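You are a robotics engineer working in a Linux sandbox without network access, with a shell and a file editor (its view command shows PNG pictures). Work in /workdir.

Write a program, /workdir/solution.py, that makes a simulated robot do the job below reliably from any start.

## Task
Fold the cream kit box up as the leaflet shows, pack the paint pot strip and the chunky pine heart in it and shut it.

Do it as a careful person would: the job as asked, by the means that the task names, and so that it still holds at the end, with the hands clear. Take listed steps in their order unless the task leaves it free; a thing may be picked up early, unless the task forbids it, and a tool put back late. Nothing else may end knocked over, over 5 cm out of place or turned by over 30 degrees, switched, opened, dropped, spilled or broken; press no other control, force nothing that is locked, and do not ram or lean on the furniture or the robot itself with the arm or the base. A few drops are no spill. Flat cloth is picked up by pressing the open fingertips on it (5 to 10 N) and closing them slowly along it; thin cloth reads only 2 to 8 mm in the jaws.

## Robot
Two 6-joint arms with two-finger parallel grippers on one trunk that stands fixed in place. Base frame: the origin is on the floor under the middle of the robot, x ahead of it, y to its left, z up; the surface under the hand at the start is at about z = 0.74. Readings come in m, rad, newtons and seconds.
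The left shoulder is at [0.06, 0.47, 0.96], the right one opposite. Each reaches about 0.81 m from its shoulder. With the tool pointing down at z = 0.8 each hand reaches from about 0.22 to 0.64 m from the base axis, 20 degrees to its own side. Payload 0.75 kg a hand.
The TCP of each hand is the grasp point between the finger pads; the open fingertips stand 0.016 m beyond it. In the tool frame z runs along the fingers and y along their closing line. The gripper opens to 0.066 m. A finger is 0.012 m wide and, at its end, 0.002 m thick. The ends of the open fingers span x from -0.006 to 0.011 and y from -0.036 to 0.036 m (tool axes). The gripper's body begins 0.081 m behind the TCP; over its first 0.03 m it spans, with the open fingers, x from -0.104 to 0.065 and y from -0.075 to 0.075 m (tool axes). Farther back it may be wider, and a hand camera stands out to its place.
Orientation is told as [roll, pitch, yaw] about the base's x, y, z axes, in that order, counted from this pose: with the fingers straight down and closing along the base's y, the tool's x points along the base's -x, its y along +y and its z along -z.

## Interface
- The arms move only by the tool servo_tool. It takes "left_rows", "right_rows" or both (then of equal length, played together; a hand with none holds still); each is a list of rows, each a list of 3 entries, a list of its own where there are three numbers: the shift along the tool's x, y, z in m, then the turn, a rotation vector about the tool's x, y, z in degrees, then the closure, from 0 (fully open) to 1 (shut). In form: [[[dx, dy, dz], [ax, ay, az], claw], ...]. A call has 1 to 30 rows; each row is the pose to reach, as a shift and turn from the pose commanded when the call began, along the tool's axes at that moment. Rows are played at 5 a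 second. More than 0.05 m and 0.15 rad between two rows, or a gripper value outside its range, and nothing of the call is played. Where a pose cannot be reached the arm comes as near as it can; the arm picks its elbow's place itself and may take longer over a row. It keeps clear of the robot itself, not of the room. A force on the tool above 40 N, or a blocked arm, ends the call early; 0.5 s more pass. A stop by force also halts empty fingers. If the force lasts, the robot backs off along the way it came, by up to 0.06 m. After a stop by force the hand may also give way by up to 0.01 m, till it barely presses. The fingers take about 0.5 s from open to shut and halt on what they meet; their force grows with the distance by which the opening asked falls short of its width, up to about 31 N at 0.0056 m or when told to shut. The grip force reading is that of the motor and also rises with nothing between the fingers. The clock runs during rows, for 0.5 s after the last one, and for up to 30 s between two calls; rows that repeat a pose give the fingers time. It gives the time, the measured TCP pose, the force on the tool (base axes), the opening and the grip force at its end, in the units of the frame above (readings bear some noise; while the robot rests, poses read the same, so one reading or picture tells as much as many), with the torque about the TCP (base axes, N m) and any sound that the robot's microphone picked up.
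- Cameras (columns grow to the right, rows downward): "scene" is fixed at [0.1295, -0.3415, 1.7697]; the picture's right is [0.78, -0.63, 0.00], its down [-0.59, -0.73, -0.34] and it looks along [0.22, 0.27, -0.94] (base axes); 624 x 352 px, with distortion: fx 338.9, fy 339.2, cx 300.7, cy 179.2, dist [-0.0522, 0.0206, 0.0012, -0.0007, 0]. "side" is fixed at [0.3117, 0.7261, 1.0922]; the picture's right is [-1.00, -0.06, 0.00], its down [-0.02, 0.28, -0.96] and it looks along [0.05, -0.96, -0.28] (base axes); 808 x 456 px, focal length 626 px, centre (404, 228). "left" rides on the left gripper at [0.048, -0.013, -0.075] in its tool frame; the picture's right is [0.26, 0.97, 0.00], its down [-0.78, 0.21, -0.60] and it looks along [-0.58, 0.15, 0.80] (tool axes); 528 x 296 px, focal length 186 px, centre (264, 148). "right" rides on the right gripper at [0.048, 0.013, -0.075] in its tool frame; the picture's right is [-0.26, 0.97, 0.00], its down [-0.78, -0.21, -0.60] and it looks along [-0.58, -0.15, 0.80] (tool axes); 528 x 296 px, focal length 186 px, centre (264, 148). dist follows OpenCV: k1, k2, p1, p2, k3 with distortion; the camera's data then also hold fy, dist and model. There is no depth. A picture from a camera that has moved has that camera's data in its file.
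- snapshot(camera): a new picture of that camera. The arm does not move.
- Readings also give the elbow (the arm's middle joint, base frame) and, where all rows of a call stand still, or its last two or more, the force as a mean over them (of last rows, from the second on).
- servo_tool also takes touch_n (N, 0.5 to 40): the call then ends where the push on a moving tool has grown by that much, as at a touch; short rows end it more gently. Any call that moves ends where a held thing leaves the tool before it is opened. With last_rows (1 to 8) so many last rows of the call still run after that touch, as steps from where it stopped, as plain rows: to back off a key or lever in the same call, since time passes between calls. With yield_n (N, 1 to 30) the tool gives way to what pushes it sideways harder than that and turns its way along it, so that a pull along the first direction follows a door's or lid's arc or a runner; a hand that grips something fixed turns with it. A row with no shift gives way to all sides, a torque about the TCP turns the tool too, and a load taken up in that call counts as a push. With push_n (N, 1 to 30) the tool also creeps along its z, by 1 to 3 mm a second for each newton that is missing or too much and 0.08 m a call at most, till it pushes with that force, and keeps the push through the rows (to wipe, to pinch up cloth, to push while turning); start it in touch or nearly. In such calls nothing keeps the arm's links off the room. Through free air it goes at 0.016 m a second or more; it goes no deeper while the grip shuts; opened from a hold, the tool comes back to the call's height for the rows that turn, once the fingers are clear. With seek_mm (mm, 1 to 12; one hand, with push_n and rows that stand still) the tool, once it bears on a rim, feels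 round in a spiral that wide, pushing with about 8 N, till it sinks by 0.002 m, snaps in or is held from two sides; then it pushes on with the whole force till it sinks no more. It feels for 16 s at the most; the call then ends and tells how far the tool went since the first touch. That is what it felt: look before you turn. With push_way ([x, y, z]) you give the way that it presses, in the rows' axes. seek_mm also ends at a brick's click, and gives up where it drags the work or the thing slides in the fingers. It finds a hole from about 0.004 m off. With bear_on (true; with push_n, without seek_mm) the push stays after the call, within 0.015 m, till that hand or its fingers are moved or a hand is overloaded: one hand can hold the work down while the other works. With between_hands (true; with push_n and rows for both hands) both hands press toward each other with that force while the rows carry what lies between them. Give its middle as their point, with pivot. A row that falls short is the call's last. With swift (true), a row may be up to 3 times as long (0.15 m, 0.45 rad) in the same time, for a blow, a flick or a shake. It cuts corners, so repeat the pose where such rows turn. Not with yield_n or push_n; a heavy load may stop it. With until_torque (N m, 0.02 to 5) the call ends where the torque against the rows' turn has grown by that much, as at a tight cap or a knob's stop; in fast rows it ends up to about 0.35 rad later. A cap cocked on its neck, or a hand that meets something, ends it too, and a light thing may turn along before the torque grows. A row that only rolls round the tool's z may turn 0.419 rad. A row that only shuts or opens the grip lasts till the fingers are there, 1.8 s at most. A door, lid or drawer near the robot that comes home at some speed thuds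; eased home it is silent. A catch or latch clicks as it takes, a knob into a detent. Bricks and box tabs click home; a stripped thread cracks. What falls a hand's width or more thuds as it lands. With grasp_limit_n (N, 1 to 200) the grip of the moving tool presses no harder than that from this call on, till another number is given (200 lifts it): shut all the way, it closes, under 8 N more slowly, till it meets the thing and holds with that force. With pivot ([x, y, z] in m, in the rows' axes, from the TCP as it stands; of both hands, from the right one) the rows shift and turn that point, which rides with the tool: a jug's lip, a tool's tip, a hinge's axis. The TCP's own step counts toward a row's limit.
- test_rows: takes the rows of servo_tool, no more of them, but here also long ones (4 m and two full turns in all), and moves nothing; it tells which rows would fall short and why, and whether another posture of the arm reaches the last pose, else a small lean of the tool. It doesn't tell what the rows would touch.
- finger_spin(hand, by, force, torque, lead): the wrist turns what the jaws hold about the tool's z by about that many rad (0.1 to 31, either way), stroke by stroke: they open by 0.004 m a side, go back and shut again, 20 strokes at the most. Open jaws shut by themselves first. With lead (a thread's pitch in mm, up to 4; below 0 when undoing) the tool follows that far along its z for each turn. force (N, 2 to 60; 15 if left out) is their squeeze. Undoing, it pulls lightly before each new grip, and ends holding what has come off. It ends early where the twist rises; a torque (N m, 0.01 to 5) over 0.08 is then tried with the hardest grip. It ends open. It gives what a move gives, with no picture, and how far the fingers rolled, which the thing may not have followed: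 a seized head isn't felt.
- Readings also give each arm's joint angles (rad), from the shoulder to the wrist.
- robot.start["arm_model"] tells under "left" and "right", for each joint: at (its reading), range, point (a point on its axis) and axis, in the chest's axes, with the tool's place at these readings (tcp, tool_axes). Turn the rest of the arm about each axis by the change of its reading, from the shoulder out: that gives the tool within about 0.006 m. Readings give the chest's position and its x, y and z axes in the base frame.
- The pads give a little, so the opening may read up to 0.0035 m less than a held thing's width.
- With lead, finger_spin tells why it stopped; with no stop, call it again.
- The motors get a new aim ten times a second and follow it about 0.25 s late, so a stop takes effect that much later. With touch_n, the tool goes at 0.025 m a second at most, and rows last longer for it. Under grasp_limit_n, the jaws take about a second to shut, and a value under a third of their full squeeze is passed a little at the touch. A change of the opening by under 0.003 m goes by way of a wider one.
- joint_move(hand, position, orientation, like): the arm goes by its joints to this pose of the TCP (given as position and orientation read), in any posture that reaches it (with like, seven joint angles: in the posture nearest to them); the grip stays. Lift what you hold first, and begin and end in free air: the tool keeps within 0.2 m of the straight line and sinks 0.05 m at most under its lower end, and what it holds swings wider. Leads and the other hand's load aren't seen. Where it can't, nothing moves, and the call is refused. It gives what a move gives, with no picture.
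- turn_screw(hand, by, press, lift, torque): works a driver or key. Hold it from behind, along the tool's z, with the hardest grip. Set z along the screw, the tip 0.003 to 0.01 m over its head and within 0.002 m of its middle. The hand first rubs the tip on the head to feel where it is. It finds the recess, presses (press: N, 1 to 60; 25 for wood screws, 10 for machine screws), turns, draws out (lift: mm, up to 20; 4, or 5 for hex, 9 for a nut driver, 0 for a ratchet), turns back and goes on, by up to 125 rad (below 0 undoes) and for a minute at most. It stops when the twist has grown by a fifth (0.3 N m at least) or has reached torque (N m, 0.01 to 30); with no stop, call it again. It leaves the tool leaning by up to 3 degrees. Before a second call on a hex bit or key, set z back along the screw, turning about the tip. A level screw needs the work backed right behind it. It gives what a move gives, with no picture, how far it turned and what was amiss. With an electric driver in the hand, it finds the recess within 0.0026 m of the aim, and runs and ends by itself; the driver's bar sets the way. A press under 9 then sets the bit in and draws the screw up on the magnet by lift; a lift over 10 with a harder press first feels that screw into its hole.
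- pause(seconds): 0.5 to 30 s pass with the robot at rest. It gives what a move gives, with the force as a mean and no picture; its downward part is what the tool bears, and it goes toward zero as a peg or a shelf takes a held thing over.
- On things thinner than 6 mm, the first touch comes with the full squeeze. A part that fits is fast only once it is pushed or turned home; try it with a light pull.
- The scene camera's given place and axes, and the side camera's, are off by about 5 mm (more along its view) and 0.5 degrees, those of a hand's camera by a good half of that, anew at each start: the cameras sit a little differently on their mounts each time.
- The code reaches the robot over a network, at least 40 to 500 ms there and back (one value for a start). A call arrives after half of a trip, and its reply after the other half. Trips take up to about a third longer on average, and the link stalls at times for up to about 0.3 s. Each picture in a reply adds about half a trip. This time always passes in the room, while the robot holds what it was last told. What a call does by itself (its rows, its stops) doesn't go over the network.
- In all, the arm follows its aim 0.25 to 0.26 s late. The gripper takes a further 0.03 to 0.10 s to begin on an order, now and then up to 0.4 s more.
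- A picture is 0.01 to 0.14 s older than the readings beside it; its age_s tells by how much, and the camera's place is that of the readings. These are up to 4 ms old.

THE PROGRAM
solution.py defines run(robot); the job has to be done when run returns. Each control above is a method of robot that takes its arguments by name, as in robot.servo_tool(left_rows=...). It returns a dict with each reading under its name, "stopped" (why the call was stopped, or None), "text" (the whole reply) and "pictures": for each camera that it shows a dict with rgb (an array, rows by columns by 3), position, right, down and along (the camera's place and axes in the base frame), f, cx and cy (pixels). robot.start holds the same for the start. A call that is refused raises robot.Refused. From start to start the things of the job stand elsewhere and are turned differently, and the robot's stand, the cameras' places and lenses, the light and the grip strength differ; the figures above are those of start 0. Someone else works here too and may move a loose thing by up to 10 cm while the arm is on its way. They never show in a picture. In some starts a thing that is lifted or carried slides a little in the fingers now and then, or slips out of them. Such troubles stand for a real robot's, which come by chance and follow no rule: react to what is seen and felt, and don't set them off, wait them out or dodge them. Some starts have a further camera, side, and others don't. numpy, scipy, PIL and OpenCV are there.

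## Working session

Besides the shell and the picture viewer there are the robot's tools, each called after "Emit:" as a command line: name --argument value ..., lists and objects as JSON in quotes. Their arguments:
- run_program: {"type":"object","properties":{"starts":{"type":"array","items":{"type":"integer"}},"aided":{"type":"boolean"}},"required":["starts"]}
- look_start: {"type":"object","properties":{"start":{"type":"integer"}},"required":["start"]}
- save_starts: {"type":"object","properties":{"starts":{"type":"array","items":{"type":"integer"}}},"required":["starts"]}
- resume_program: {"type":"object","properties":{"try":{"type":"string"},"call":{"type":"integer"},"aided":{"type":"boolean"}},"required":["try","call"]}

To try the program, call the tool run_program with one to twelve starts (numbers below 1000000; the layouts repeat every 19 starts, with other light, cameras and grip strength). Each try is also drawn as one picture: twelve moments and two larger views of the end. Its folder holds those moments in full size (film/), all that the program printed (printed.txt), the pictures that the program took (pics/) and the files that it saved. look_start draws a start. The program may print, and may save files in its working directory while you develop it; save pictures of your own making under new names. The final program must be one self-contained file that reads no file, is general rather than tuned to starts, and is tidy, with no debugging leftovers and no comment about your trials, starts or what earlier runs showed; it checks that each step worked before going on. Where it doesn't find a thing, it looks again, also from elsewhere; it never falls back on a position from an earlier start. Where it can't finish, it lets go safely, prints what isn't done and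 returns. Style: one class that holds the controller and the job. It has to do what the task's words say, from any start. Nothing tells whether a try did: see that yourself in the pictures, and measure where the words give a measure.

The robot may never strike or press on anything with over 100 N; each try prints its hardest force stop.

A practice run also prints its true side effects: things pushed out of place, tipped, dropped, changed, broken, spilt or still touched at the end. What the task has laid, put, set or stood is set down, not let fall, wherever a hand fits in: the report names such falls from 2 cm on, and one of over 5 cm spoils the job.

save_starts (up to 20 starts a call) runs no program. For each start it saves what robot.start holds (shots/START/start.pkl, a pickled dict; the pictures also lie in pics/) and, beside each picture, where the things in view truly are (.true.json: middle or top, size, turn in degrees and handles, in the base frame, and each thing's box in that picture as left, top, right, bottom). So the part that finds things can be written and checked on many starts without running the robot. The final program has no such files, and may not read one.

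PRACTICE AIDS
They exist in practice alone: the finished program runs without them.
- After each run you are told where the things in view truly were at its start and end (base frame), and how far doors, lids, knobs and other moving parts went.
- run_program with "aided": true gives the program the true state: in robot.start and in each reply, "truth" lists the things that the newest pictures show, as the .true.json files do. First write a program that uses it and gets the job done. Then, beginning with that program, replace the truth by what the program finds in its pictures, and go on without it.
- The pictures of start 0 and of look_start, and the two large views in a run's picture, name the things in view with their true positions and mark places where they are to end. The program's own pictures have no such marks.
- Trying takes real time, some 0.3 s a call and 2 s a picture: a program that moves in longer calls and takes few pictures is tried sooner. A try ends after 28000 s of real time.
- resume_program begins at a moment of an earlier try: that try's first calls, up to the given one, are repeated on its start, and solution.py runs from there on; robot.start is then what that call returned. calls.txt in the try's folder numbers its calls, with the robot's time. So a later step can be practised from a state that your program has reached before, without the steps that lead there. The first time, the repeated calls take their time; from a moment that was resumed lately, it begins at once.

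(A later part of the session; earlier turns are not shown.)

```bash
cd /workdir; cat src/c_see.py; cat dv.py; cat build.sh ed.py br.py mv.sh rm.sh lg.sh
```

```text
    # ---- The cameras, and the errors of the arms ----

    def camera(self, hand, q, error):
        p, R = self.chain(hand, q + error[:6])[:2]
        at, axes = self.arm[hand].mount
        return p + error[6:9] + R @ (at + error[9:12]), R @ turn(error[12:]) @ axes

    def snapshot(self, camera):
        return view_of(self.call("snapshot", camera=camera)["pictures"][camera])

    def look(self, hand):
        view = self.snapshot(hand)
        view.q = self.joints(hand)
        view.at, view.axes = self.camera(hand, view.q, self.arm[hand].error)
        return view

    def vantage(self, hand, target, R, distance):
        """The way from which a hand's camera has the target in the part of its picture that the fingers leave free."""
        return target + R @ (TIP - self.arm[hand].mount[0] - distance * np.array([-0.3, 0, 0.95])), R, 0

    def find_fingers(self, hand):
        """Finds how the camera sits on its mount from where the open fingers show in its picture."""
        arm, view, (p, R) = self.arm[hand], view_of(self.robot.start["pictures"][hand]), self.reading(hand)
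        arm.mount = view.at, view.axes = R.T @ (view.at - p), R.T @ view.axes
        grey, by, prior = view.lens["rgb"].astype(np.float32).mean(2), np.zeros(6), np.diag(1 / DOUBT[9:] ** 2)
        ends = np.array([finger[k:k + 2] for finger in (FINGER, FINGER[::-1] * [1, -1, 1]) for k in range(3)])
        points = (ends[:, :1] + np.linspace(0.15, 0.85, 10)[:, None] * (ends[:, 1:] - ends[:, :1])).reshape(-1, 3)
        for reach in (16, 10, 6, 3, 2, 2):
            along = np.repeat(project(view, ends[:, 1], by) - project(view, ends[:, 0], by), 10, 0)
            across = along[:, ::-1] * [-1, 1] / np.linalg.norm(along, axis=1, keepdims=True)
            at, steps = project(view, points, by), np.arange(-reach - 2, reach + 2.01, 0.25)
            across *= np.sign(across[15] @ (at[15] - at[5] / 2 - at[25] / 2))
            line = sample(grey, at[:, None] + steps[:, None] * across[:, None], 0)
            rise = np.maximum(line[:, 4:] - line[:, :-4], 0) * (line[:, :-4] < 90)
            rise *= abs(np.arange(rise.shape[1]) - rise.argmax(1)[:, None]) <= 6
            pixels = at + across * (rise @ steps[2:-2] / (rise.sum(1) + 1e-9))[:, None]
            for _ in range(3):
                miss, slopes = slopes_of(lambda by: ((project(view, points, by) - pixels) * across).sum(1), by, 1e-5)
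                weighted = slopes * ((rise.max(1) > 15) / (0.4 + (miss / max(0.8, reach / 3)) ** 2))[:, None]
                by = by - np.linalg.solve(weighted.T @ slopes + prior, weighted.T @ miss + prior @ by)
        arm.error[9:] = by
        arm.fingers = by, np.linalg.cholesky(weighted.T @ slopes + prior).T

    def match_blank(self, view, near=None, within=0.07):
        """Lays the flat drawing over the table as the view shows it; gives the best place, or None."""
        cell = 0.004
        xs, ys = np.arange(-0.1, 1.0, cell), np.arange(-0.9, 0.7, cell)
        colour = sample(view.log, project(view, level_grid(xs, ys, TABLE)))
        pale, lit = colour[..., 2] - colour[..., 0], colour.mean(-1) > np.log(80)
        ahead = np.outer(abs(ys + 0.1) < 0.5, abs(xs - 0.4) < 0.2)
        if (lit & ahead).sum() < 500:
            return None
        wood = np.percentile(pale[lit & ahead], 20)
        card = np.float32(np.where(lit, np.clip((pale - wood - 0.17) / 0.1, -1, 1), 0))
        best, most = None, 0.08
        for yaw in near["yaw"] + np.arange(-10, 11, 2.0) if near else np.arange(0, 360, 3.0):
            shape = np.zeros((185, 185), np.uint8)
            for panel in PANELS.values():
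                cv2.fillPoly(shape, [np.int32(16 * (92 + panel.corners @ about(Z, yaw)[:2].T / cell))], 1, shift=4)
            shape = np.float32(cv2.morphologyEx(shape, cv2.MORPH_CLOSE, np.ones((3, 3))))
            rim = shape - cv2.blur(shape, (9, 9))
            score = cv2.filter2D(card, -1, rim / abs(rim).sum(), borderType=cv2.BORDER_CONSTANT)
            score *= np.hypot(xs - near["x"], ys[:, None] - near["y"]) < within if near else ahead
            row, column = np.unravel_index(score.argmax(), score.shape)
            if score.max() > most:
                best, most = flat_blank(xs[column], ys[row], yaw), score.max()
        return best

    def find_rim(self, view, reach):
        """Looks across the blank's rim, up to so many pixels off, for the step from card to wood.

        Gives the points found, their pixels, the ways across, and how many points could have been found."""
        R, t = frames(self.box)["floor"]
        at, ahead, out = [project(view, (RIM + 0.001 * way) @ R.T + t) for way in (0, np.cross(Z, RIM_NORMALS), RIM_NORMALS)]
        along = (ahead - at) / (np.linalg.norm(ahead - at, axis=1, keepdims=True) + 1e-9)
        across = along[:, ::-1] * [-1, 1]
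        across *= np.sign(((out - at) * across).sum(1, keepdims=True))
        steps = np.arange(-reach - 3, reach + 3.01, 0.5)
        line = np.mean([sample(view.log, at[:, None] + steps[:, None] * across[:, None] + k * along[:, None]) for k in (-1.2, 0, 1.2)], 0)
        sums = np.cumsum(np.pad(line, ((0, 0), (1, 0), (0, 0))), 1)
        drop = (2 * sums[:, 4:-4] - sums[:, :-8] - sums[:, 8:]) / 4
        steps = steps[3:-4] + 0.25
        dark = cv2.blur(np.float32(line.mean(-1) < np.log(70)), (15, 1))[:, 3:-4] > 0.25
        strength = np.where(dark, 0, drop[..., 2] - drop[..., 0])
        best = np.clip(strength.argmax(1), 1, len(steps) - 2)
        a, b, c = [strength[np.arange(len(at)), best + k] for k in (-1, 0, 1)]
        offset = steps[best] + 0.25 * np.clip((a - c) / np.minimum(a - 2 * b + c, -1e-6), -2, 2)
        good = (b > 0.07) & (abs(offset) < reach)
        return RIM[good] @ R.T + t, (at + offset[:, None] * across)[good], across[good], (~dark[:, len(steps) // 2]).sum()

    def sight(self, hand):
        """Finds the flat blank in a hand's picture and keeps where that puts the camera, as seen from the blank."""
        view = self.look(hand)
        seen = self.match_blank(view, self.box)
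        if not seen:
            return False
        (R, t), (seen_axes, seen_at) = frames(self.box)["floor"], frames(seen)["floor"]
        view.at, view.axes = R @ seen_axes.T @ (view.at - seen_at) + t, R @ seen_axes.T @ view.axes
        for reach in (12, 8, 5, 3, 2):
            points, pixels, across, expected = self.find_rim(view, reach)
            if len(points) < 30:
                return False
            for _ in range(4):
                miss, slopes = slopes_of(lambda by: ((project(view, points, by) - pixels) * across).sum(1), np.zeros(6), 1e-5)
                weighted = slopes / (1 + (miss / max(0.4, reach / 5)) ** 2)[:, None]
                by = -np.linalg.solve(weighted.T @ slopes + reach * np.diag([3e3] * 3 + [1e2] * 3), weighted.T @ miss)
                view.at, view.axes = view.at + by[:3], turn(by[3:]) @ view.axes
        if (abs(miss) < 1).sum() < 0.6 * expected:
            return False
        spread = np.linalg.inv(weighted.T @ slopes + np.eye(6)) + np.diag([0.0003] * 3 + [0.001] * 3) ** 2
        weight = np.linalg.cholesky(np.linalg.inv(spread)).T
        self.sights.append((hand, len(self.lays) - 1, view.q, R.T @ (view.at - t), R.T @ view.axes, weight))
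        return True

    def calibrate(self):
        """Fits the errors of both arms and the places where the blank lay to all sights; tells how badly each sight fits."""
        def misses(guess):
            errors = dict(zip(HANDS, guess[:30].reshape(2, 15) * DOUBT))
            out = [guess[:30]] + [self.arm[hand].fingers[1] @ (errors[hand][9:] - self.arm[hand].fingers[0]) for hand in HANDS]
            for hand, lay, q, at, axes, weight in self.sights:
                x, y, yaw = guess[30:].reshape(-1, 3)[lay]
                (p, lens), R = self.camera(hand, q, errors[hand]), about(Z, yaw)
                out.append(weight @ np.r_[p - [x / 100, y / 100, TABLE + CARD / 2] - R @ at, rotvec(lens @ (R @ axes).T)])
            return np.concatenate(out)

        guess = np.concatenate([self.arm[hand].error / DOUBT for hand in HANDS] + [np.multiply(lay, [100, 100, 1]) for lay in self.lays])
        for limit in (1e3, 1e3, 6, 3, 3):
            miss, slopes = slopes_of(misses, guess, 1e-4)
            weighted = slopes / (1 + (miss / limit) ** 2)[:, None]
            guess -= np.linalg.solve(weighted.T @ slopes + 1e-6 * np.eye(len(guess)), weighted.T @ miss)
        for hand, error in zip(HANDS, guess[:30].reshape(2, 15) * DOUBT):
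            self.arm[hand].error = error
        self.lays = list(guess[30:].reshape(-1, 3) / [100, 100, 1])
        self.box = flat_blank(*self.lays[-1])
        return np.sqrt((misses(guess)[42:].reshape(-1, 6) ** 2).mean(1))

    def study(self, poses, higher):
        """Looks at the flat blank from these poses of each hand, to learn where it lies and how far the readings are off."""
        before = self.lays, self.sights, [self.arm[hand].error for hand in HANDS]
        self.lays, self.sights = self.lays + [(self.box["x"], self.box["y"], self.box["yaw"])], list(self.sights)
        for hand, y in (("right", self.box["y"] - 0.06), ("left", max(self.box["y"] + 0.1, 0.02))):
            self.aside(OTHER[hand])
            for spin, lean, pitch, x, out, z in poses:
                way = np.array([x, y + SIDE[hand] * out, TABLE + z + higher]), facing(hand, spin, lean, pitch), 0
                if self.posture(hand, [way])[1] < 1:
                    self.go(hand, way)
                    self.sight(hand)
        fits = self.calibrate()
        good = [sight[0] for sight, fit in zip(self.sights, fits) if fit < 5 and sight[1] == len(self.lays) - 1]
        if min(map(good.count, HANDS)) < len(poses) // 2 or (fits > 8).sum() > 1:
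            self.lays, self.sights, (self.arm["left"].error, self.arm["right"].error) = before
            raise RuntimeError("the looks at the blank don't agree")

    # ---- Following the box ----

    def render(self, view, placed):
        """Paints the box as a hand's view would show it: 1 on card, 2 on its edges."""
        image, shapes = np.zeros(view.log.shape[:2], np.uint8), []
        for name, (R, t) in placed.items():
            seen = (PANELS[name].corners @ R.T + t - view.at) @ view.axes
            middle, depth = (seen.max(0) + seen.min(0)) / 2, seen[:, 2] - 0.02
            if depth.min() < 0:
                cut = []
                for a, b, da, db in zip(seen, np.roll(seen, -1, 0), depth, np.roll(depth, -1)):
                    cut += [a] * int(da > 0) + [a + (b - a) * da / (da - db + 1e-12)] * int(da * db < 0)
                seen = np.array(cut)
            if len(seen):
                pixels = seen[:, :2] / seen[:, 2:] * view.lens["f"] + [view.lens["cx"] - 0.5, view.lens["cy"] - 0.5]
                shapes.append((9 if name == "floor" else middle @ middle, [np.int32(16 * pixels)]))
        for _, shape in sorted(shapes, key=lambda pair: -pair[0]):
            cv2.fillPoly(image, shape, 1, shift=4)
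            cv2.polylines(image, shape, True, 2, shift=4)
        return image

    def weigh(self, view, box):
        """Gives each pixel its evidence for showing card, and for showing an edge; the dark grippers tell nothing."""
        log = cv2.GaussianBlur(view.log, (0, 0), 0.7)
        light, pale = log.mean(2), log[..., 2] - log[..., 0]
        on = (self.render(view, frames(box)) == 1) & (light > np.log(80))
        if on.sum() < 200:
            view.card = view.edge = np.zeros_like(light)
            return
        dark = light < np.percentile(light[on], 70) - 1.05
        seen = cv2.dilate(cv2.morphologyEx(np.uint8(dark), cv2.MORPH_OPEN, np.ones((7, 7))), np.ones((7, 7))) == 0
        hue = pale - 0.18 * light
        hue -= np.median(hue[on])
        view.card = np.float32(np.clip(np.minimum(hue + 0.13, 0.1 - hue) / 0.05, -1, 1) * ~dark * seen)
        steep = sum(weight * cv2.Sobel(image, -1, k, 1 - k) ** 2 for image, weight in ((light, 1), (pale, 2)) for k in (0, 1)) / 64
        steep = cv2.GaussianBlur(steep / (steep + 0.05 ** 2), (0, 0), 1)
        view.edge = np.float32(6 * (steep - cv2.GaussianBlur(steep, (0, 0), 6)) * seen - view.card / 2)

    def track(self, views, doubts):
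        """Searches the named measures of the box, each doubted by so much, for the painting that fits the views best."""
        keys, scale, n = list(doubts), np.array(list(doubts.values())), len(doubts)

        def state(guess):
            return {**self.box, **{key: self.box[key] + by for key, by in zip(keys, guess * scale)}}

        def merit(guess):
            placed, total = frames(state(guess)), -40 * guess @ guess
            for view in views:
                image = self.render(view, placed)
                total += cv2.mean(view.card, image)[0] * cv2.countNonZero(image) + view.edge[image == 2].sum()
            return total

        def scan(guess):
            for i in np.flatnonzero(scale > 4):
                tries = [guess] + [guess + np.eye(n)[i] * (by - guess[i]) for by in np.arange(-3, 3, 2 / scale[i])]
                guess = max(tries, key=merit)
            return guess

        best = np.zeros(n)
        for width, crowd in ((1, 20), (0.3, 8)):
            for view in views:
                self.weigh(view, state(best))
            middle, spread = scan(best), width ** 2 * np.eye(n)
            best = middle
            for generation in range(7):
                tries = self.random.multivariate_normal(middle, spread, n * (crowd if generation < 2 else 8))
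                fittest = np.array(sorted(tries, key=merit)[-2 * n:])
                middle, spread = fittest.mean(0), 0.3 * spread + 0.7 * (fittest - middle).T @ (fittest - middle) / len(fittest)
            best = max((middle, best), key=merit)
        self.box = state(best)

    def check(self, *hands, moved=0.004, **angles):
        """Looks with these hands where the box is and how the named panels stand, doubting each by so many degrees."""
        self.track([self.look(hand) for hand in hands], {"x": moved, "y": moved, "yaw": 200 * moved, **angles})

    def overlook(self, hand):
        """The way from which a hand sees the whole box from its own side."""
        distance = 0.28 + 1.15 * max(self.headroom(hand) - TABLE - 0.16, 0)
        return self.vantage(hand, self.spot(0, 20 - 60 * SIDE[hand]), facing(hand, 0, 25), distance)

    def survey(self, moved=0.006, **angles):
        """Looks at the box from both sides."""
        self.play({hand: self.travel(hand, [self.overlook(hand)]) for hand in HANDS})
        self.check(*HANDS, moved=moved, **angles)

    def spot(self, x, y, z=0):
        """The place of a point given in mm along the box's floor and above it."""
        R, t = frames(self.box)["floor"]
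        return t + R @ np.array([x, y, z + 1]) / 1000

    def upright(self, hand, spin=0, lean=0, pitch=0):
        return about(Z, self.box["yaw"] - 180) @ facing(hand, spin, lean, pitch)

import pickle, numpy as np, os, glob, sys, time, traceback
from sol import *
import sol
np.set_printoptions(suppress=True,linewidth=200)
def mm(v): return np.round(np.array(v)*1000,1)
NAME={'right side':'right side','left side':'left side','right front ear':'right front ear','left front ear':'left front ear','right back ear':'right back ear','left back ear':'left back ear','front wall':'front','wall top':'ridge','inner wall':'inner','back wall':'back','lid':'lid','right lid wing':'right wing','left lid wing':'left wing','lid flap':'flap'}
def short(n): return n if ' ' not in n else n[0].upper()+n.split()[1][0]
def records(path):
    with open(path,'rb') as f:
        while True:
            try: yield pickle.load(f)
            except EOFError: return
def rundir(run): return '/workdir/runs/'+run if isinstance(run,str) and '_' in run else glob.glob(f'/workdir/runs/{int(run):03d}_*')[0]
class Dev(BoxPacker):
    calls=0; quiet=False
    def note(s,*a):
        if s.quiet: return
        with open('log.txt','a') as f: print(f"[{s.calls} {s.now.get('t'):.0f}]",*a,file=f)
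    def call(s,name,**k):
        s.calls+=1
        try: r=super().call(name,**k)
        except RuntimeError as e: s.note('REFUSED',str(e)[:200]); raise
        for key in r:
            if not key.startswith(('left_','right_','chest','left joints','right joints')) and key not in('t','text','stopped','truth','pictures','taken','stops so far'): s.note('REPLY',key[:30],str(r[key])[:70],s.where())
        if name=='snapshot':
            with open('pics.pkl','ab') as f: pickle.dump(dict(call=s.calls,cam=k['camera'],pic=r['pictures'][k['camera']],state=s.dump(),where=s.where()),f)
        return r
    def where(s):
        fs=[f for f in traceback.extract_stack() if f.filename.endswith('sol.py') and f.name not in('call','play','move','snapshot','look','run','go')]
        return '>'.join(f.name for f in fs[-3:])+(f':{fs[-1].lineno}' if fs else '')
    def truth(s): return {t['name'].replace('cream kit box ',''):t for t in s.now.get('truth',[])}
    def true_angles(s): t=s.truth(); return {v:t[k]['now'] for k,v in NAME.items() if k in t}
    def angles(s):
        b=s.truth().get('cream kit box',{})
        return ' '.join(f"{short(k)}={v:.0f}" for k,v in s.true_angles().items() if abs(v)>0.6)+(f" box={b['centre'][0]*1000:.0f},{b['centre'][1]*1000:.0f},{b['yaw']%360:.0f}" if b else '')+(f" tilt={b.get('tilt')}" if b.get('tilt') else '')
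    def offs(s):
        b=s.truth().get('cream kit box')
        return np.round([1000*(s.box['x']-b['centre'][0]),1000*(s.box['y']-b['centre'][1]),(s.box['yaw']-b['yaw']+180)%360-180]).astype(int) if b else None
    def track(s,views,doubts):
        prior=dict(s.box); t0=time.process_time(); r=super().track(views,doubts); t=s.true_angles()
        with open('tracks.pkl','ab') as f: pickle.dump(dict(call=s.calls,views=[dict(lens=v.lens,at=v.at,axes=v.axes) for v in views],doubts=doubts,prior=prior,box=dict(s.box),true=t,tbox=s.truth().get('cream kit box'),where=s.where()),f)
        s.note('see',s.where().split('>check')[0].split('>')[-1],f"{s.box['x']*1000:.0f},{s.box['y']*1000:.0f},{s.box['yaw']:.0f}",'off',s.offs(),' '.join(f"{short(k)}={s.box[k]:.0f}/{t.get(k,np.nan):.0f}" for k in PANELS if k in doubts or (k in t and abs(t[k]-s.box[k])>5)),r if r is not None else '')
        return r
    def calibrate(s):
        f=super().calibrate(); s.note('cal',' '.join(f"{x[0][0]}{v:.1f}" for x,v in zip(s.sights,f)),'off',s.offs())
        for h in HANDS: s.note(' ',h[0],np.round(s.arm[h].error*np.r_[[57.3]*6,[1000]*6,[57.3]*3],1).tolist())
        return f
    tries=4
    def attempt(s,step,panels):
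        def logged():
            s.note('== STEP',step.__name__)
            try: step()
            except RuntimeError as e:
                s.note('FAILED',str(e)[:80],'@',[f"{f.name}:{f.lineno}" for f in traceback.extract_tb(e.__traceback__)[1:]][-4:],s.angles()); s.tries-=1
                if s.tries<=0: s.shot('left','right','scene'); raise SystemError
                raise
            s.note('== DONE',step.__name__,s.angles(),f'cpu {time.process_time():.0f}')
            if step.__name__==getattr(s,'until',None): s.shot('scene'); raise SystemError
        return super().attempt(logged,panels)
    def tt(s,name):
        return [t for n,t in s.truth().items() if name in n]
    def spy(s,view,name,middle,reach):
        r=super().spy(view,name,middle,reach); t=s.tt(name)
        s.note('spy',name[:5],f'{s.fit:.2f}',None if r is None else np.round(r*[1000,1000,1]),*([mm(t[0]['centre']),t[0]['yaw']%360,t[0].get('tilt')] if t else [])); return r
    def match_thing(s,*a):
        r=super().match_thing(*a); s.fit=r[1]; return r
    def carry(s,name,hand,grip,poses):
        s.note('carry',name[:5],hand,'tilt',grip.tilt,'head',round(grip.heading-grip.place[2])%360,'to',mm(poses[-1][0]),f'cpu {time.process_time():.0f}'); return super().carry(name,hand,grip,poses)
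    def go_on(s,first=0):
        steps=[(s.learn_arms,[]),(s.park,[]),(s.lay_out,[]),(s.fold_sides,['left side','right side']),(s.fold_ears,[n for n in PANELS if 'ear' in n]),(s.fold_front,['front','ridge','inner']),(s.fold_lid,['back','lid','left wing','right wing','flap']),(s.pack,['back','lid']),(s.shut,['back','lid','flap'])]
        try:
            for st,p in steps[[x[0].__name__ for x in steps].index(first):]:
                if s.attempt(st,p): break
        except SystemError: pass
    def run(s):
        try: super().run()
        except SystemError: pass
        except Exception: s.note('CRASH',traceback.format_exc()[-600:])
    def shot(s,*cams):
        for c in cams: s.call('snapshot',camera=c)
    def stat(s,tag,hand):
        p,R=s.tip(hand); a,Ra=s.aimed(hand); B,o=frames(s.box)['floor']; o=o-0.001*Z
        s.note(tag,hand[0],'tip',mm(B.T@(p-o)),'lag',mm(B.T@(p-a)),'F',np.round(B.T@s.now[hand+'_wrist_force']),'op',mm(s.now[hand+'_opening']),s.now[hand+'_grip_force'],s.angles())
    def dump(s):
        d={k:v for k,v in s.__dict__.items() if k not in('robot','scene','close_view') and not callable(v)}; d['now']={k:v for k,v in s.now.items() if k not in('pictures','text','arm_model')}
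        return d
    def play(s,routes,**k):
        with open('states.pkl','ab') as f: pickle.dump(s.dump(),f)
        try: return super().play(routes,**k)
        except RuntimeError as e: s.note('TROUBLE',str(e)[:90],s.where()); raise
        finally:
            if s.box:
                for h in routes:
                    p,R=s.tip(h); a=s.aimed(h)[0]; B,o=frames(s.box)['floor']
                    with open('moves.txt','a') as f: print(s.calls,s.where().split('>')[-1],h[0],mm(B.T@(p-o+0.001*Z)),'lag',mm(B.T@(p-a)),'F',np.round(B.T@s.now[h+'_wrist_force']),'op',mm(s.now[h+'_opening']),s.now[h+'_grip_force'],'|',s.angles(),file=f)
    @classmethod
    def restore(cls,robot,run,call):
        s=cls.__new__(cls); s.__dict__.update([d for d in records(rundir(run)+'/states.pkl') if d.get('calls',0)==call][0])
        s.robot=robot; s.now.update(robot.start); return s
def offline(rec):
    s=Dev.__new__(Dev); s.__dict__.update(rec['state']); s.quiet=True; v=view_of(rec['pic'])
    if rec['cam'] in HANDS: v.q=s.joints(rec['cam']); v.at,v.axes=s.camera(rec['cam'],v.q,s.arm[rec['cam']].error)
    return s,v
#!/bin/bash
cd /workdir; cat src/[a-z]_*.py > sol.py; python3 -c "import sol" && wc -l sol.py
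def sub(part, *pairs):
    import glob
    p=glob.glob(f'/workdir/src/{part}_*.py')[0]; s=open(p).read()
    for a,b in zip(pairs[::2],pairs[1::2]):
        assert s.count(a)==1, (s.count(a), a[:80])
        s=s.replace(a,b)
    open(p,'w').write(s)
def redef(part, name, text):
    """replace a whole method"""
    import glob,re
    p=glob.glob(f'/workdir/src/{part}_*.py')[0]; s=open(p).read()
    m=re.search(rf'^    def {name}\(.*?(?=^    def |^    # ----|^def |\Z)',s,re.S|re.M); assert m,name
    tail='\n' if m.end()<len(s) else ''
    if s[m.end():].startswith('def '): tail='\n\n'
    s=s[:m.start()]+((text.strip('\n')+'\n'+tail) if text.strip() else '')+s[m.end():]
    open(p,'w').write(s)
import glob,re,sys
run=int(sys.argv[1]); first=int(sys.argv[2]) if len(sys.argv)>2 else 0
for d in sorted(glob.glob(f'/workdir/runs/{run:03d}_*')):
    if len(sys.argv)>3 and not d.endswith('start'+sys.argv[3]): continue
    print('##',d.split('_')[-1]); out=[]
    for l in open(d+'/log.txt'):
        if not l.startswith('['): out.append(l.strip()[-120:]+'\n'); continue
        c,t=l.split(']')[0][1:].split(); r=re.sub(r' +',' ',l.split(']',1)[1]).strip()
        if int(c)<first: continue
        if r.startswith('see '):
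            w=r.split()[1].split(':')[0]; a=r.split(']')[1].strip(); off=r.split('[')[1].split(']')[0].strip()
            bad=[x for x in a.split() if '/' in x and 'nan' not in x and abs(float(x.split('=')[1].split('/')[0])-float(x.split('/')[1]))>5]
            if w=='relocate': out.append(c+':R'+r.split()[2])
            elif w=='straddle': pass
            else: out.append(c+':'+(a if w!='let_go' else ' '.join(a.split()[:1]+[b for b in bad if b!=a.split()[0]])) )
        elif r.startswith('FAILED'): out.append('\n  '+c+' '+r.replace("'",'').replace('the arm was stopped: stopped in ','').replace(', move:','').replace('the force on the tool passe','F')[:200]+'\n')
        elif r.startswith('== DONE'): out.append(f'|{r.split()[2]} {c} t{t}'+('' if r.split()[2] in('learn_arms','park','lay_out','<lambda>') else ' '+' '.join(r.split()[3:-2]))+'|\n')
        elif r.startswith('CRASH'): out.append('CRASH')
    print(' '.join(out))
#!/bin/bash
# mv.sh folder first last [width]
awk -v a=$2 -v b=$3 '$1>=a && $1<=b' /workdir/runs/$1/moves.txt | sed 's/  */ /g;s/\[ /[/g;s/\. / /g;s/\.\]/]/g;s/ \]/]/g' | cut -c1-${4:-140}
#!/bin/bash
# moves of the newest run, compact: rm.sh [sed filter] [first] [last]
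d=$(ls /workdir/runs | tail -1); /workdir/mv.sh $d ${2:-0} ${3:-9999} 220 | sed -E "s/ (${1:-zz})=-?[0-9]+//g; s/_front//; s/\.[0-9]( |\])/\1/g" ; grep -vE " see | spy " /workdir/runs/$d/log.txt | cut -c1-150 | tail -6;  grep -E " see " /workdir/runs/$d/log.txt | sed 's/  */ /g' | cut -c1-130 | tail -4
#!/bin/bash
# lg.sh run [regex] [tail]
for d in /workdir/runs/$(printf %03d $1)_*; do echo "## $(basename $d)"; grep -E "${2:-.}" $d/log.txt | sed 's/  */ /g;s/\[ /[/g' | cut -c1-${4:-190} | tail -${3:-200}; done
```

```bash
cd /workdir; cat src/d_things.py; cat tk.py th.py mont.py
```

```text
    # ---- The strip and the heart ----

    def match_thing(self, view, name, middle, reach, cell=0.002, yaws=np.arange(0, 360, 8)):
        """Lays a thing's edges over the table around a place; gives the best place (x, y, yaw) and how well they fit there."""
        thing, half = THINGS[name], int(0.06 / cell)
        xs, ys = [at + np.arange(-reach - 0.06, reach + 0.06, cell) for at in middle[:2]]
        pixels = project(view, level_grid(xs, ys, TABLE + thing.height / 1000))
        colour = sample(view.log, pixels)
        shade = cv2.GaussianBlur(colour @ np.float32(thing.colours), (0, 0), 0.0016 / cell)
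        slope = np.stack([cv2.Sobel(shade, -1, 1 - k, k) for k in (0, 1)], -1) / (8000 * cell)
        lit = cv2.erode(np.uint8(colour.max(-1) > np.log(60)), np.ones((5, 5)))
        slope *= lit[..., None] / np.sqrt((slope ** 2).sum(-1, keepdims=True) + 0.012 ** 2)
        slope -= 0.7 * cv2.GaussianBlur(slope, (0, 0), 0.008 / cell)
        weight = np.outer(abs(ys - middle[1]) <= reach, abs(xs - middle[0]) <= reach)
        if thing.wooden:
            weight = weight * cv2.blur(sample(wood_in(view), pixels, 0), (half // 2, half // 2)) ** 2
        found = []
        for yaw in yaws:
            R, shape = about(Z, yaw)[:2, :2], np.zeros((2 * half + 1, 2 * half + 1, 2), np.float32)
            columns, rows = np.rint(thing.edges[:, :2] @ R.T / (1000 * cell)).astype(int).T + half
            np.add.at(shape, (rows, columns), thing.edges[:, 2:] @ R.T / len(rows))
            fit = weight * sum(cv2.filter2D(slope[..., k], -1, shape[..., k], borderType=cv2.BORDER_CONSTANT) for k in (0, 1))
            row, column = np.unravel_index(fit.argmax(), fit.shape)
            found.append((np.array([xs[column], ys[row], yaw]), fit.max()))
        return max(found, key=lambda pair: pair[1])

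    def spy(self, view, name, middle, reach):
        """The exact place of a thing in a close view, or None."""
        rough = self.match_thing(view, name, middle, reach)[0]
        place, fit = self.match_thing(view, name, rough, 0.006, 0.001, rough[2] + np.arange(-12, 13, 2))
        return place if fit > 0.58 else None

    def look_at(self, hand, at, distance):
        """Looks at a place on the table from the side of the hand's shoulder."""
        away = (np.r_[at[:2], 0] - self.arm[hand].points[0]) * [1, 1, 0]
        pitch = np.clip(130 * (np.linalg.norm(away) - 0.35), 0, 40)
        R = about(Z, np.degrees(np.arctan2(away[1], away[0]))) @ facing(hand, 0, 0, pitch)
        way = self.vantage(hand, np.r_[at[:2], TABLE], R, distance)
        way[0][0], way[0][2] = max(way[0][0], 0.27), max(way[0][2], self.headroom(hand))
        if SIDE[hand] * self.aimed(OTHER[hand])[0][1] > -0.3:
            self.aside(OTHER[hand])
        self.go(hand, way)
        return self.look(hand)

    def hand_for(self, at):
        return "left" if np.linalg.norm(at[:2] - self.arm["left"].points[0, :2]) < 0.73 or at[1] > 0 else "right"

    def guesses(self, name):
        """Places where a thing may be: where it was seen last, then what wider views from several places show."""
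        if name in self.things:
            yield self.things[name]
        self.aside(*HANDS)
        self.scene = self.snapshot("scene")
        yield self.match_thing(self.scene, name, (0.5, 0.12), 0.3)[0]
        for hand, x, y in (("left", 0.34, 0.15), ("left", 0.5, 0.2), ("left", 0.62, 0.1), ("right", 0.45, -0.1), ("left", 0.35, 0.35)):
            place, fit = self.match_thing(self.look_at(hand, np.array([x, y]), 0.33), name, (x, y), 0.25)
            if fit > 0.45:
                yield place

    def find(self, name):
        """Finds a thing and has a close look at it."""
        for guess in self.guesses(name):
            for _ in range(3):
                self.close_view = self.look_at(self.hand_for(guess), guess, 0.22)
                place = self.spy(self.close_view, name, guess, 0.12)
                if place is None:
                    break
                if np.linalg.norm((place - guess)[:2]) < 0.025:
                    self.things[name] = place
                    return
                guess = place
        self.things.pop(name, None)
        raise RuntimeError(f"the {name} is nowhere to be seen")

    def outline(self, name, place):
        return THINGS[name].edges[:, :2] @ about(Z, place[2])[:2, :2].T / 1000 + place[:2]

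    def clutter(self, name, views):
        """Gives a test of how many points aren't seen to be free: of the other thing, and of all that isn't table or box."""
        maps = [(view, np.maximum(wood_in(view), self.render(view, frames(self.box)) > 0)) for view in views]
        others = [self.outline(other, place) for other, place in self.things.items() if other != name]

        def test(points, room):
            free = np.max([sample(image, project(view, points)[None], 0)[0] for view, image in maps], 0)
            near = [np.linalg.norm(points[:, None, :2] - other, axis=2).min() for other in others]
            return 1 - free.mean() + (min(near, default=1) < room)
        return test

    def holding(self, at, heading, tilt):
        """The pose in which the fingers, tilted about their closing line, hold something that stands at a place."""
        R = about(Z, heading - 90) @ about(Y, tilt) @ DOWN
        return np.r_[at[:2], TABLE + 0.013 + 0.005 * abs(sind(tilt))] + R[:, 2] * 0.007 / cosd(tilt), R

    def in_reach(self, hand, ways):
        shoulder = self.arm[hand].points[0]
        for p, R in ways:
            if np.linalg.norm((p - 0.2 * R[:, 2] - shoulder)[:2]) > 0.6 or (p + (BODY - TIP) @ R.T)[:, 2].min() < TABLE + 0.022:
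                return False
        return self.posture(hand, ways)[1] < 1.5

    def grips(self, name, steepest):
        """The grips on a thing, the best first: the place held, heading and tilt, and where the thing's middle is from it."""
        thing, place, found = THINGS[name], self.things[name], []
        clutter = self.clutter(name, [self.close_view, self.scene])
        feet = np.array([[x, sign * (thing.width / 2000 + y), 0] for x in (-0.008, 0.008) for y in (0.01, 0.02) for sign in (-1, 1)])
        for x, y, heading, awkward in thing.grips:
            at = place[:2] + about(Z, place[2])[:2, :2] @ [x / 1000, y / 1000]
            for flip in (0, 180):
                for tilt in range(-steepest, steepest + 1, 8):
                    p, R = self.holding(at, place[2] + heading + flip, tilt)
                    cost = abs(tilt) / 40 + awkward / 20 + 4 * clutter(p + feet @ R.T, 0.006) + 2 * clutter(p + (BODY - TIP) @ R.T, 0)
                    found.append((cost, SimpleNamespace(at=at, heading=place[2] + heading + flip, tilt=tilt, place=place)))
        return [grip for _, grip in sorted(found, key=lambda pair: pair[0])]

    def crosses(self, name, start, end):
        """Whether a thing, carried straight from one place to another, passes over the other thing."""
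        line = np.linspace(start, end, 20)[:, None]
        return any(np.linalg.norm(line - self.outline(other, place)[::4], axis=2).min() < 0.045
                   for other, place in self.things.items() if other != name)

    def passage(self, name, grip, at, heading, floor):
        """The poses that carry a thing from its grip to a new place, as low as may be."""
        spin, poses, low = (heading - grip.heading + 180) % 360 - 180, [], 0.048 if self.crosses(name, grip.at, at) else 0.025
        for t in np.linspace(0, 1, 7):
            p, R = self.holding(grip.at + (at - grip.at) * t, grip.heading + spin * t, grip.tilt)
            over_box = self.box["front"] > 10 and np.linalg.norm((p - self.spot(0, 0))[:2]) < 0.22
            poses.append((p + Z * (0.072 if over_box else low), R))
        p, R = self.holding(at, heading, grip.tilt)
        return [self.holding(grip.at, grip.heading, grip.tilt)] + poses + [(p + Z * floor, R)]

    def plan(self, name, hands, targets, steepest, floor=0.0):
        """The first hand, grip and passage that bring a thing to one of the targets (place held, heading), or None."""
        grips = self.grips(name, steepest)
        for hand in hands:
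            for grip in grips:
                p, R = self.holding(grip.at, grip.heading, grip.tilt)
                if self.in_reach(hand, [(p, R), (p + 0.04 * Z, R)]):
                    for at, heading in targets(grip):
                        poses = self.passage(name, grip, at, heading, floor)
                        if self.in_reach(hand, poses[-1:]) and self.in_reach(hand, poses):
                            return hand, grip, poses
        return None

    def plan_packing(self, name, box):
        x, y, heading = THINGS[name].packed
        R, t = frames(box)["floor"]
        targets = [((t + R @ [x / 1000, y / 1000, 0])[:2], box["yaw"] + heading + flip) for flip in (0, 180)]
        return self.plan(name, ["left"], lambda grip: targets * int(np.linalg.norm(grip.at - grip.place[:2]) < 0.01), 24, CARD)

    def carried_to(self, grip, at, heading):
        """Where a thing ends whose grip is brought to this place and heading."""
        spin = heading - grip.heading
        return np.r_[at + about(Z, spin)[:2, :2] @ (grip.place[:2] - grip.at), grip.place[2] + spin]

    def in_the_way(self, name, place):
        return (self.outline(name, place) < WORK_ROOM).all(1).any()

    def plan_parking(self, name):
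        """Plans to put a thing on bare table, if possible beside the work place and near the left arm."""
        clutter = self.clutter(name, [self.scene])
        ring = np.array([[cosd(angle), sind(angle)] for angle in range(0, 360, 60)])

        def targets(grip):
            found = []
            for at in level_grid(np.arange(0.29, 0.52, 0.02), np.arange(-0.06, 0.43, 0.02), 0)[..., :2].reshape(-1, 2):
                for heading in range(0, 180, 45):
                    place = self.carried_to(grip, at, heading)
                    room = (self.outline(name, place)[::8, None] + 0.018 * ring).reshape(-1, 2)
                    cost = 20 * clutter(np.c_[room, np.full(len(room), TABLE)], 0.022)
                    if cost < 2:
                        cost += self.in_the_way(name, place) + 0.5 * self.crosses(name, grip.at, at)
                        found.append((cost + 4 * np.linalg.norm(at - [0.3, 0.32]), at, heading))
            return [(at, heading + flip) for _, at, heading in sorted(found, key=lambda each: each[0]) for flip in (0, 180)]
        return self.plan(name, HANDS, targets, 48)

    def carry(self, name, hand, grip, poses):
        """Picks a thing up, carries it through the poses and sets it down, unless it is no longer where it was seen."""
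        thing, (p, R), (end, end_axes) = THINGS[name], poses[0], poses[-1]
        claw = max(1 - (thing.width + 26) / 66, 0)
        if SIDE[hand] * self.aimed(OTHER[hand])[0][1] > -0.3:
            self.aside(OTHER[hand])
        self.go(hand, (p + 0.085 * Z - 0.02 * R[:, 2], R, 0), *poses)
        place = self.spy(self.look(hand), name, grip.place, 0.02)
        if place is None or np.linalg.norm((place - grip.place)[:2]) > 0.012:
            return
        p = p + np.r_[(place - grip.place)[:2], 0]
        self.level(hand)
        self.move(hand, (p + 0.03 * Z, R, claw), (p,), step=0.015)
        self.move(hand, (p, R, 1), pace=0.15)
        try:
            if abs(self.opening(hand) - thing.width) > 9:
                return
            self.held = hand, p, R
            self.move(hand, (p + 0.012 * Z,), *poses[1:-1], (end + 0.012 * Z, end_axes), step=0.02)
            self.things[name] = self.carried_to(grip, end[:2], np.degrees(np.arctan2(end_axes[1, 1], end_axes[0, 1])))
            self.level(hand)
            self.move(hand, (end,), step=0.004)
            self.held = None
        finally:
            self.put_back()
            self.release(hand, 14)
            self.move(hand, (self.aimed(hand)[0] + 0.08 * Z,), step=0.02)

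    def put_back(self):
        """Sets a thing that is still in the fingers down where it was taken from."""
        if self.held:
            (hand, p, R), self.held = self.held, None
            if self.opening(hand) > 10:
                self.move(hand, (np.r_[self.aimed(hand)[0][:2], p[2] + 0.072], None, None, SLACK), (p + 0.072 * Z, R), (p + 0.012 * Z,))
                self.move(hand, (p,), step=0.004)

    def release(self, hand, by):
        """Opens the fingers by so many mm from where they are."""
        self.arm[hand].claw = np.clip(1 - (self.opening(hand) + 2) / 66, 0, 1)
        self.move(hand, (None, None, max(self.arm[hand].claw - by / 66, 0), SLACK), pace=0.07)

    def park(self):
        """Takes both things off the work place, to where the left hand can fetch them for the box."""
        self.scene = self.snapshot("scene")
        for name in THINGS:
            self.find(name)
        for name in sorted(THINGS, key=lambda name: -self.things[name][1]):
            for _ in range(6):
                self.find(name)
                if not self.in_the_way(name, self.things[name]) and self.plan_packing(name, flat_blank(*WORK_PLACE)):
                    break
                self.aside(*HANDS)
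                self.scene = self.snapshot("scene")
                plan = self.plan_parking(name)
                if not plan:
                    raise RuntimeError(f"there is no way to move the {name}")
                self.carry(name, *plan)
            else:
                raise RuntimeError(f"the {name} is still in the way")

    def packed(self, name):
        """Whether a thing lies on the box's floor, clear of where the wings and the flap go."""
        R, t = frames(self.box)["floor"]
        inside = (self.outline(name, self.things[name]) - t[:2]) @ R[:2, :2]
        return (abs(inside - [0, 0.007]) < 0.069).all()

    def pack(self):
        for name in THINGS:
            for _ in range(5):
                self.find(name)
                if self.packed(name):
                    break
                plan = self.plan_packing(name, self.box) or self.plan_parking(name)
                if not plan:
                    raise RuntimeError(f"there is no way to pack the {name}")
                self.carry(name, *plan)
            else:
                raise RuntimeError(f"the {name} is not in the box")

from dv import *
def load(folder,call):
    return [r for r in records(f'/workdir/runs/{folder}/tracks.pkl') if r['call']==call][0]
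def views_of(r):
    out=[]
    for d in r['views']:
        v=view_of(d['lens']); v.at,v.axes=d['at'],d['axes']; out.append(v)
    return out
def blank():
    s=BoxPacker.__new__(BoxPacker); s.random=np.random.default_rng(0); return s
def truebox(r): return {**r['box'],**r['true']}
def draw(v,boxes,scale=2):
    im=cv2.resize(np.ascontiguousarray(v.lens['rgb'][...,::-1]),None,fx=scale,fy=scale,interpolation=cv2.INTER_CUBIC); s=blank()
    for b,c in boxes:
        w=SimpleNamespace(**v.__dict__); w.lens=dict(v.lens); 
        for k in('f','cx','cy'): w.lens[k]=v.lens[k]*scale
        w.log=im; e=s.render(w,frames(b))==2
        yy,xx=np.nonzero(e); k=(xx+yy)%4<2; im[yy[k],xx[k]]=c
    return im
def show(items,out='v/a.png',cols=2,scale=1.5):
    ims=[]
    for f,c in items:
        r=load(f,c)
        for v in views_of(r): ims.append(draw(v,[(r['box'],(0,0,255)),(truebox(r),(0,160,0))],scale))
    while len(ims)%cols: ims.append(ims[0]*0)
    cv2.imwrite(out,np.vstack([np.hstack(ims[i:i+cols]) for i in range(0,len(ims),cols)]))
import sys; from dv import *
run,a,b=sys.argv[1],int(sys.argv[2]),int(sys.argv[3])
for d in records(f'/workdir/runs/{run}/states.pkl'):
    if a<=d.get('calls',0)<=b:
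        n=d['now']; h=sys.argv[4] if len(sys.argv)>4 else 'left'
        print(d['calls'],mm(n[h+'_position']),n[h+'_opening'],[(t['name'][:5],mm(t['centre']).astype(int).tolist(),t['yaw'],t.get('tilt')) for t in n['truth'] if t['name'].startswith(('paint','chunky'))])
import cv2, numpy as np, sys
def mont(files, cols, out, scale=1.0, label=True):
    ims=[]
    for f in files:
        im=cv2.imread(f) if isinstance(f,str) else f
        if im is None: im=np.zeros((100,100,3),np.uint8)
        if scale!=1: im=cv2.resize(im,None,fx=scale,fy=scale,interpolation=cv2.INTER_CUBIC if scale>1 else cv2.INTER_AREA)
        im=im.copy()
        if label and isinstance(f,str): cv2.putText(im,f[-28:],(3,12),cv2.FONT_HERSHEY_SIMPLEX,0.4,(0,255,255),1)
        ims.append(im)
    h=max(i.shape[0] for i in ims); w=max(i.shape[1] for i in ims)
    rows=(len(ims)+cols-1)//cols
    M=np.zeros((rows*h,cols*w,3),np.uint8)
    for k,i in enumerate(ims):
        r,c=divmod(k,cols); M[r*h:r*h+i.shape[0],c*w:c*w+i.shape[1]]=i
    cv2.imwrite(out,M)
if __name__=='__main__':
    mont(sys.argv[4:],int(sys.argv[2]),sys.argv[1],float(sys.argv[3]))
```

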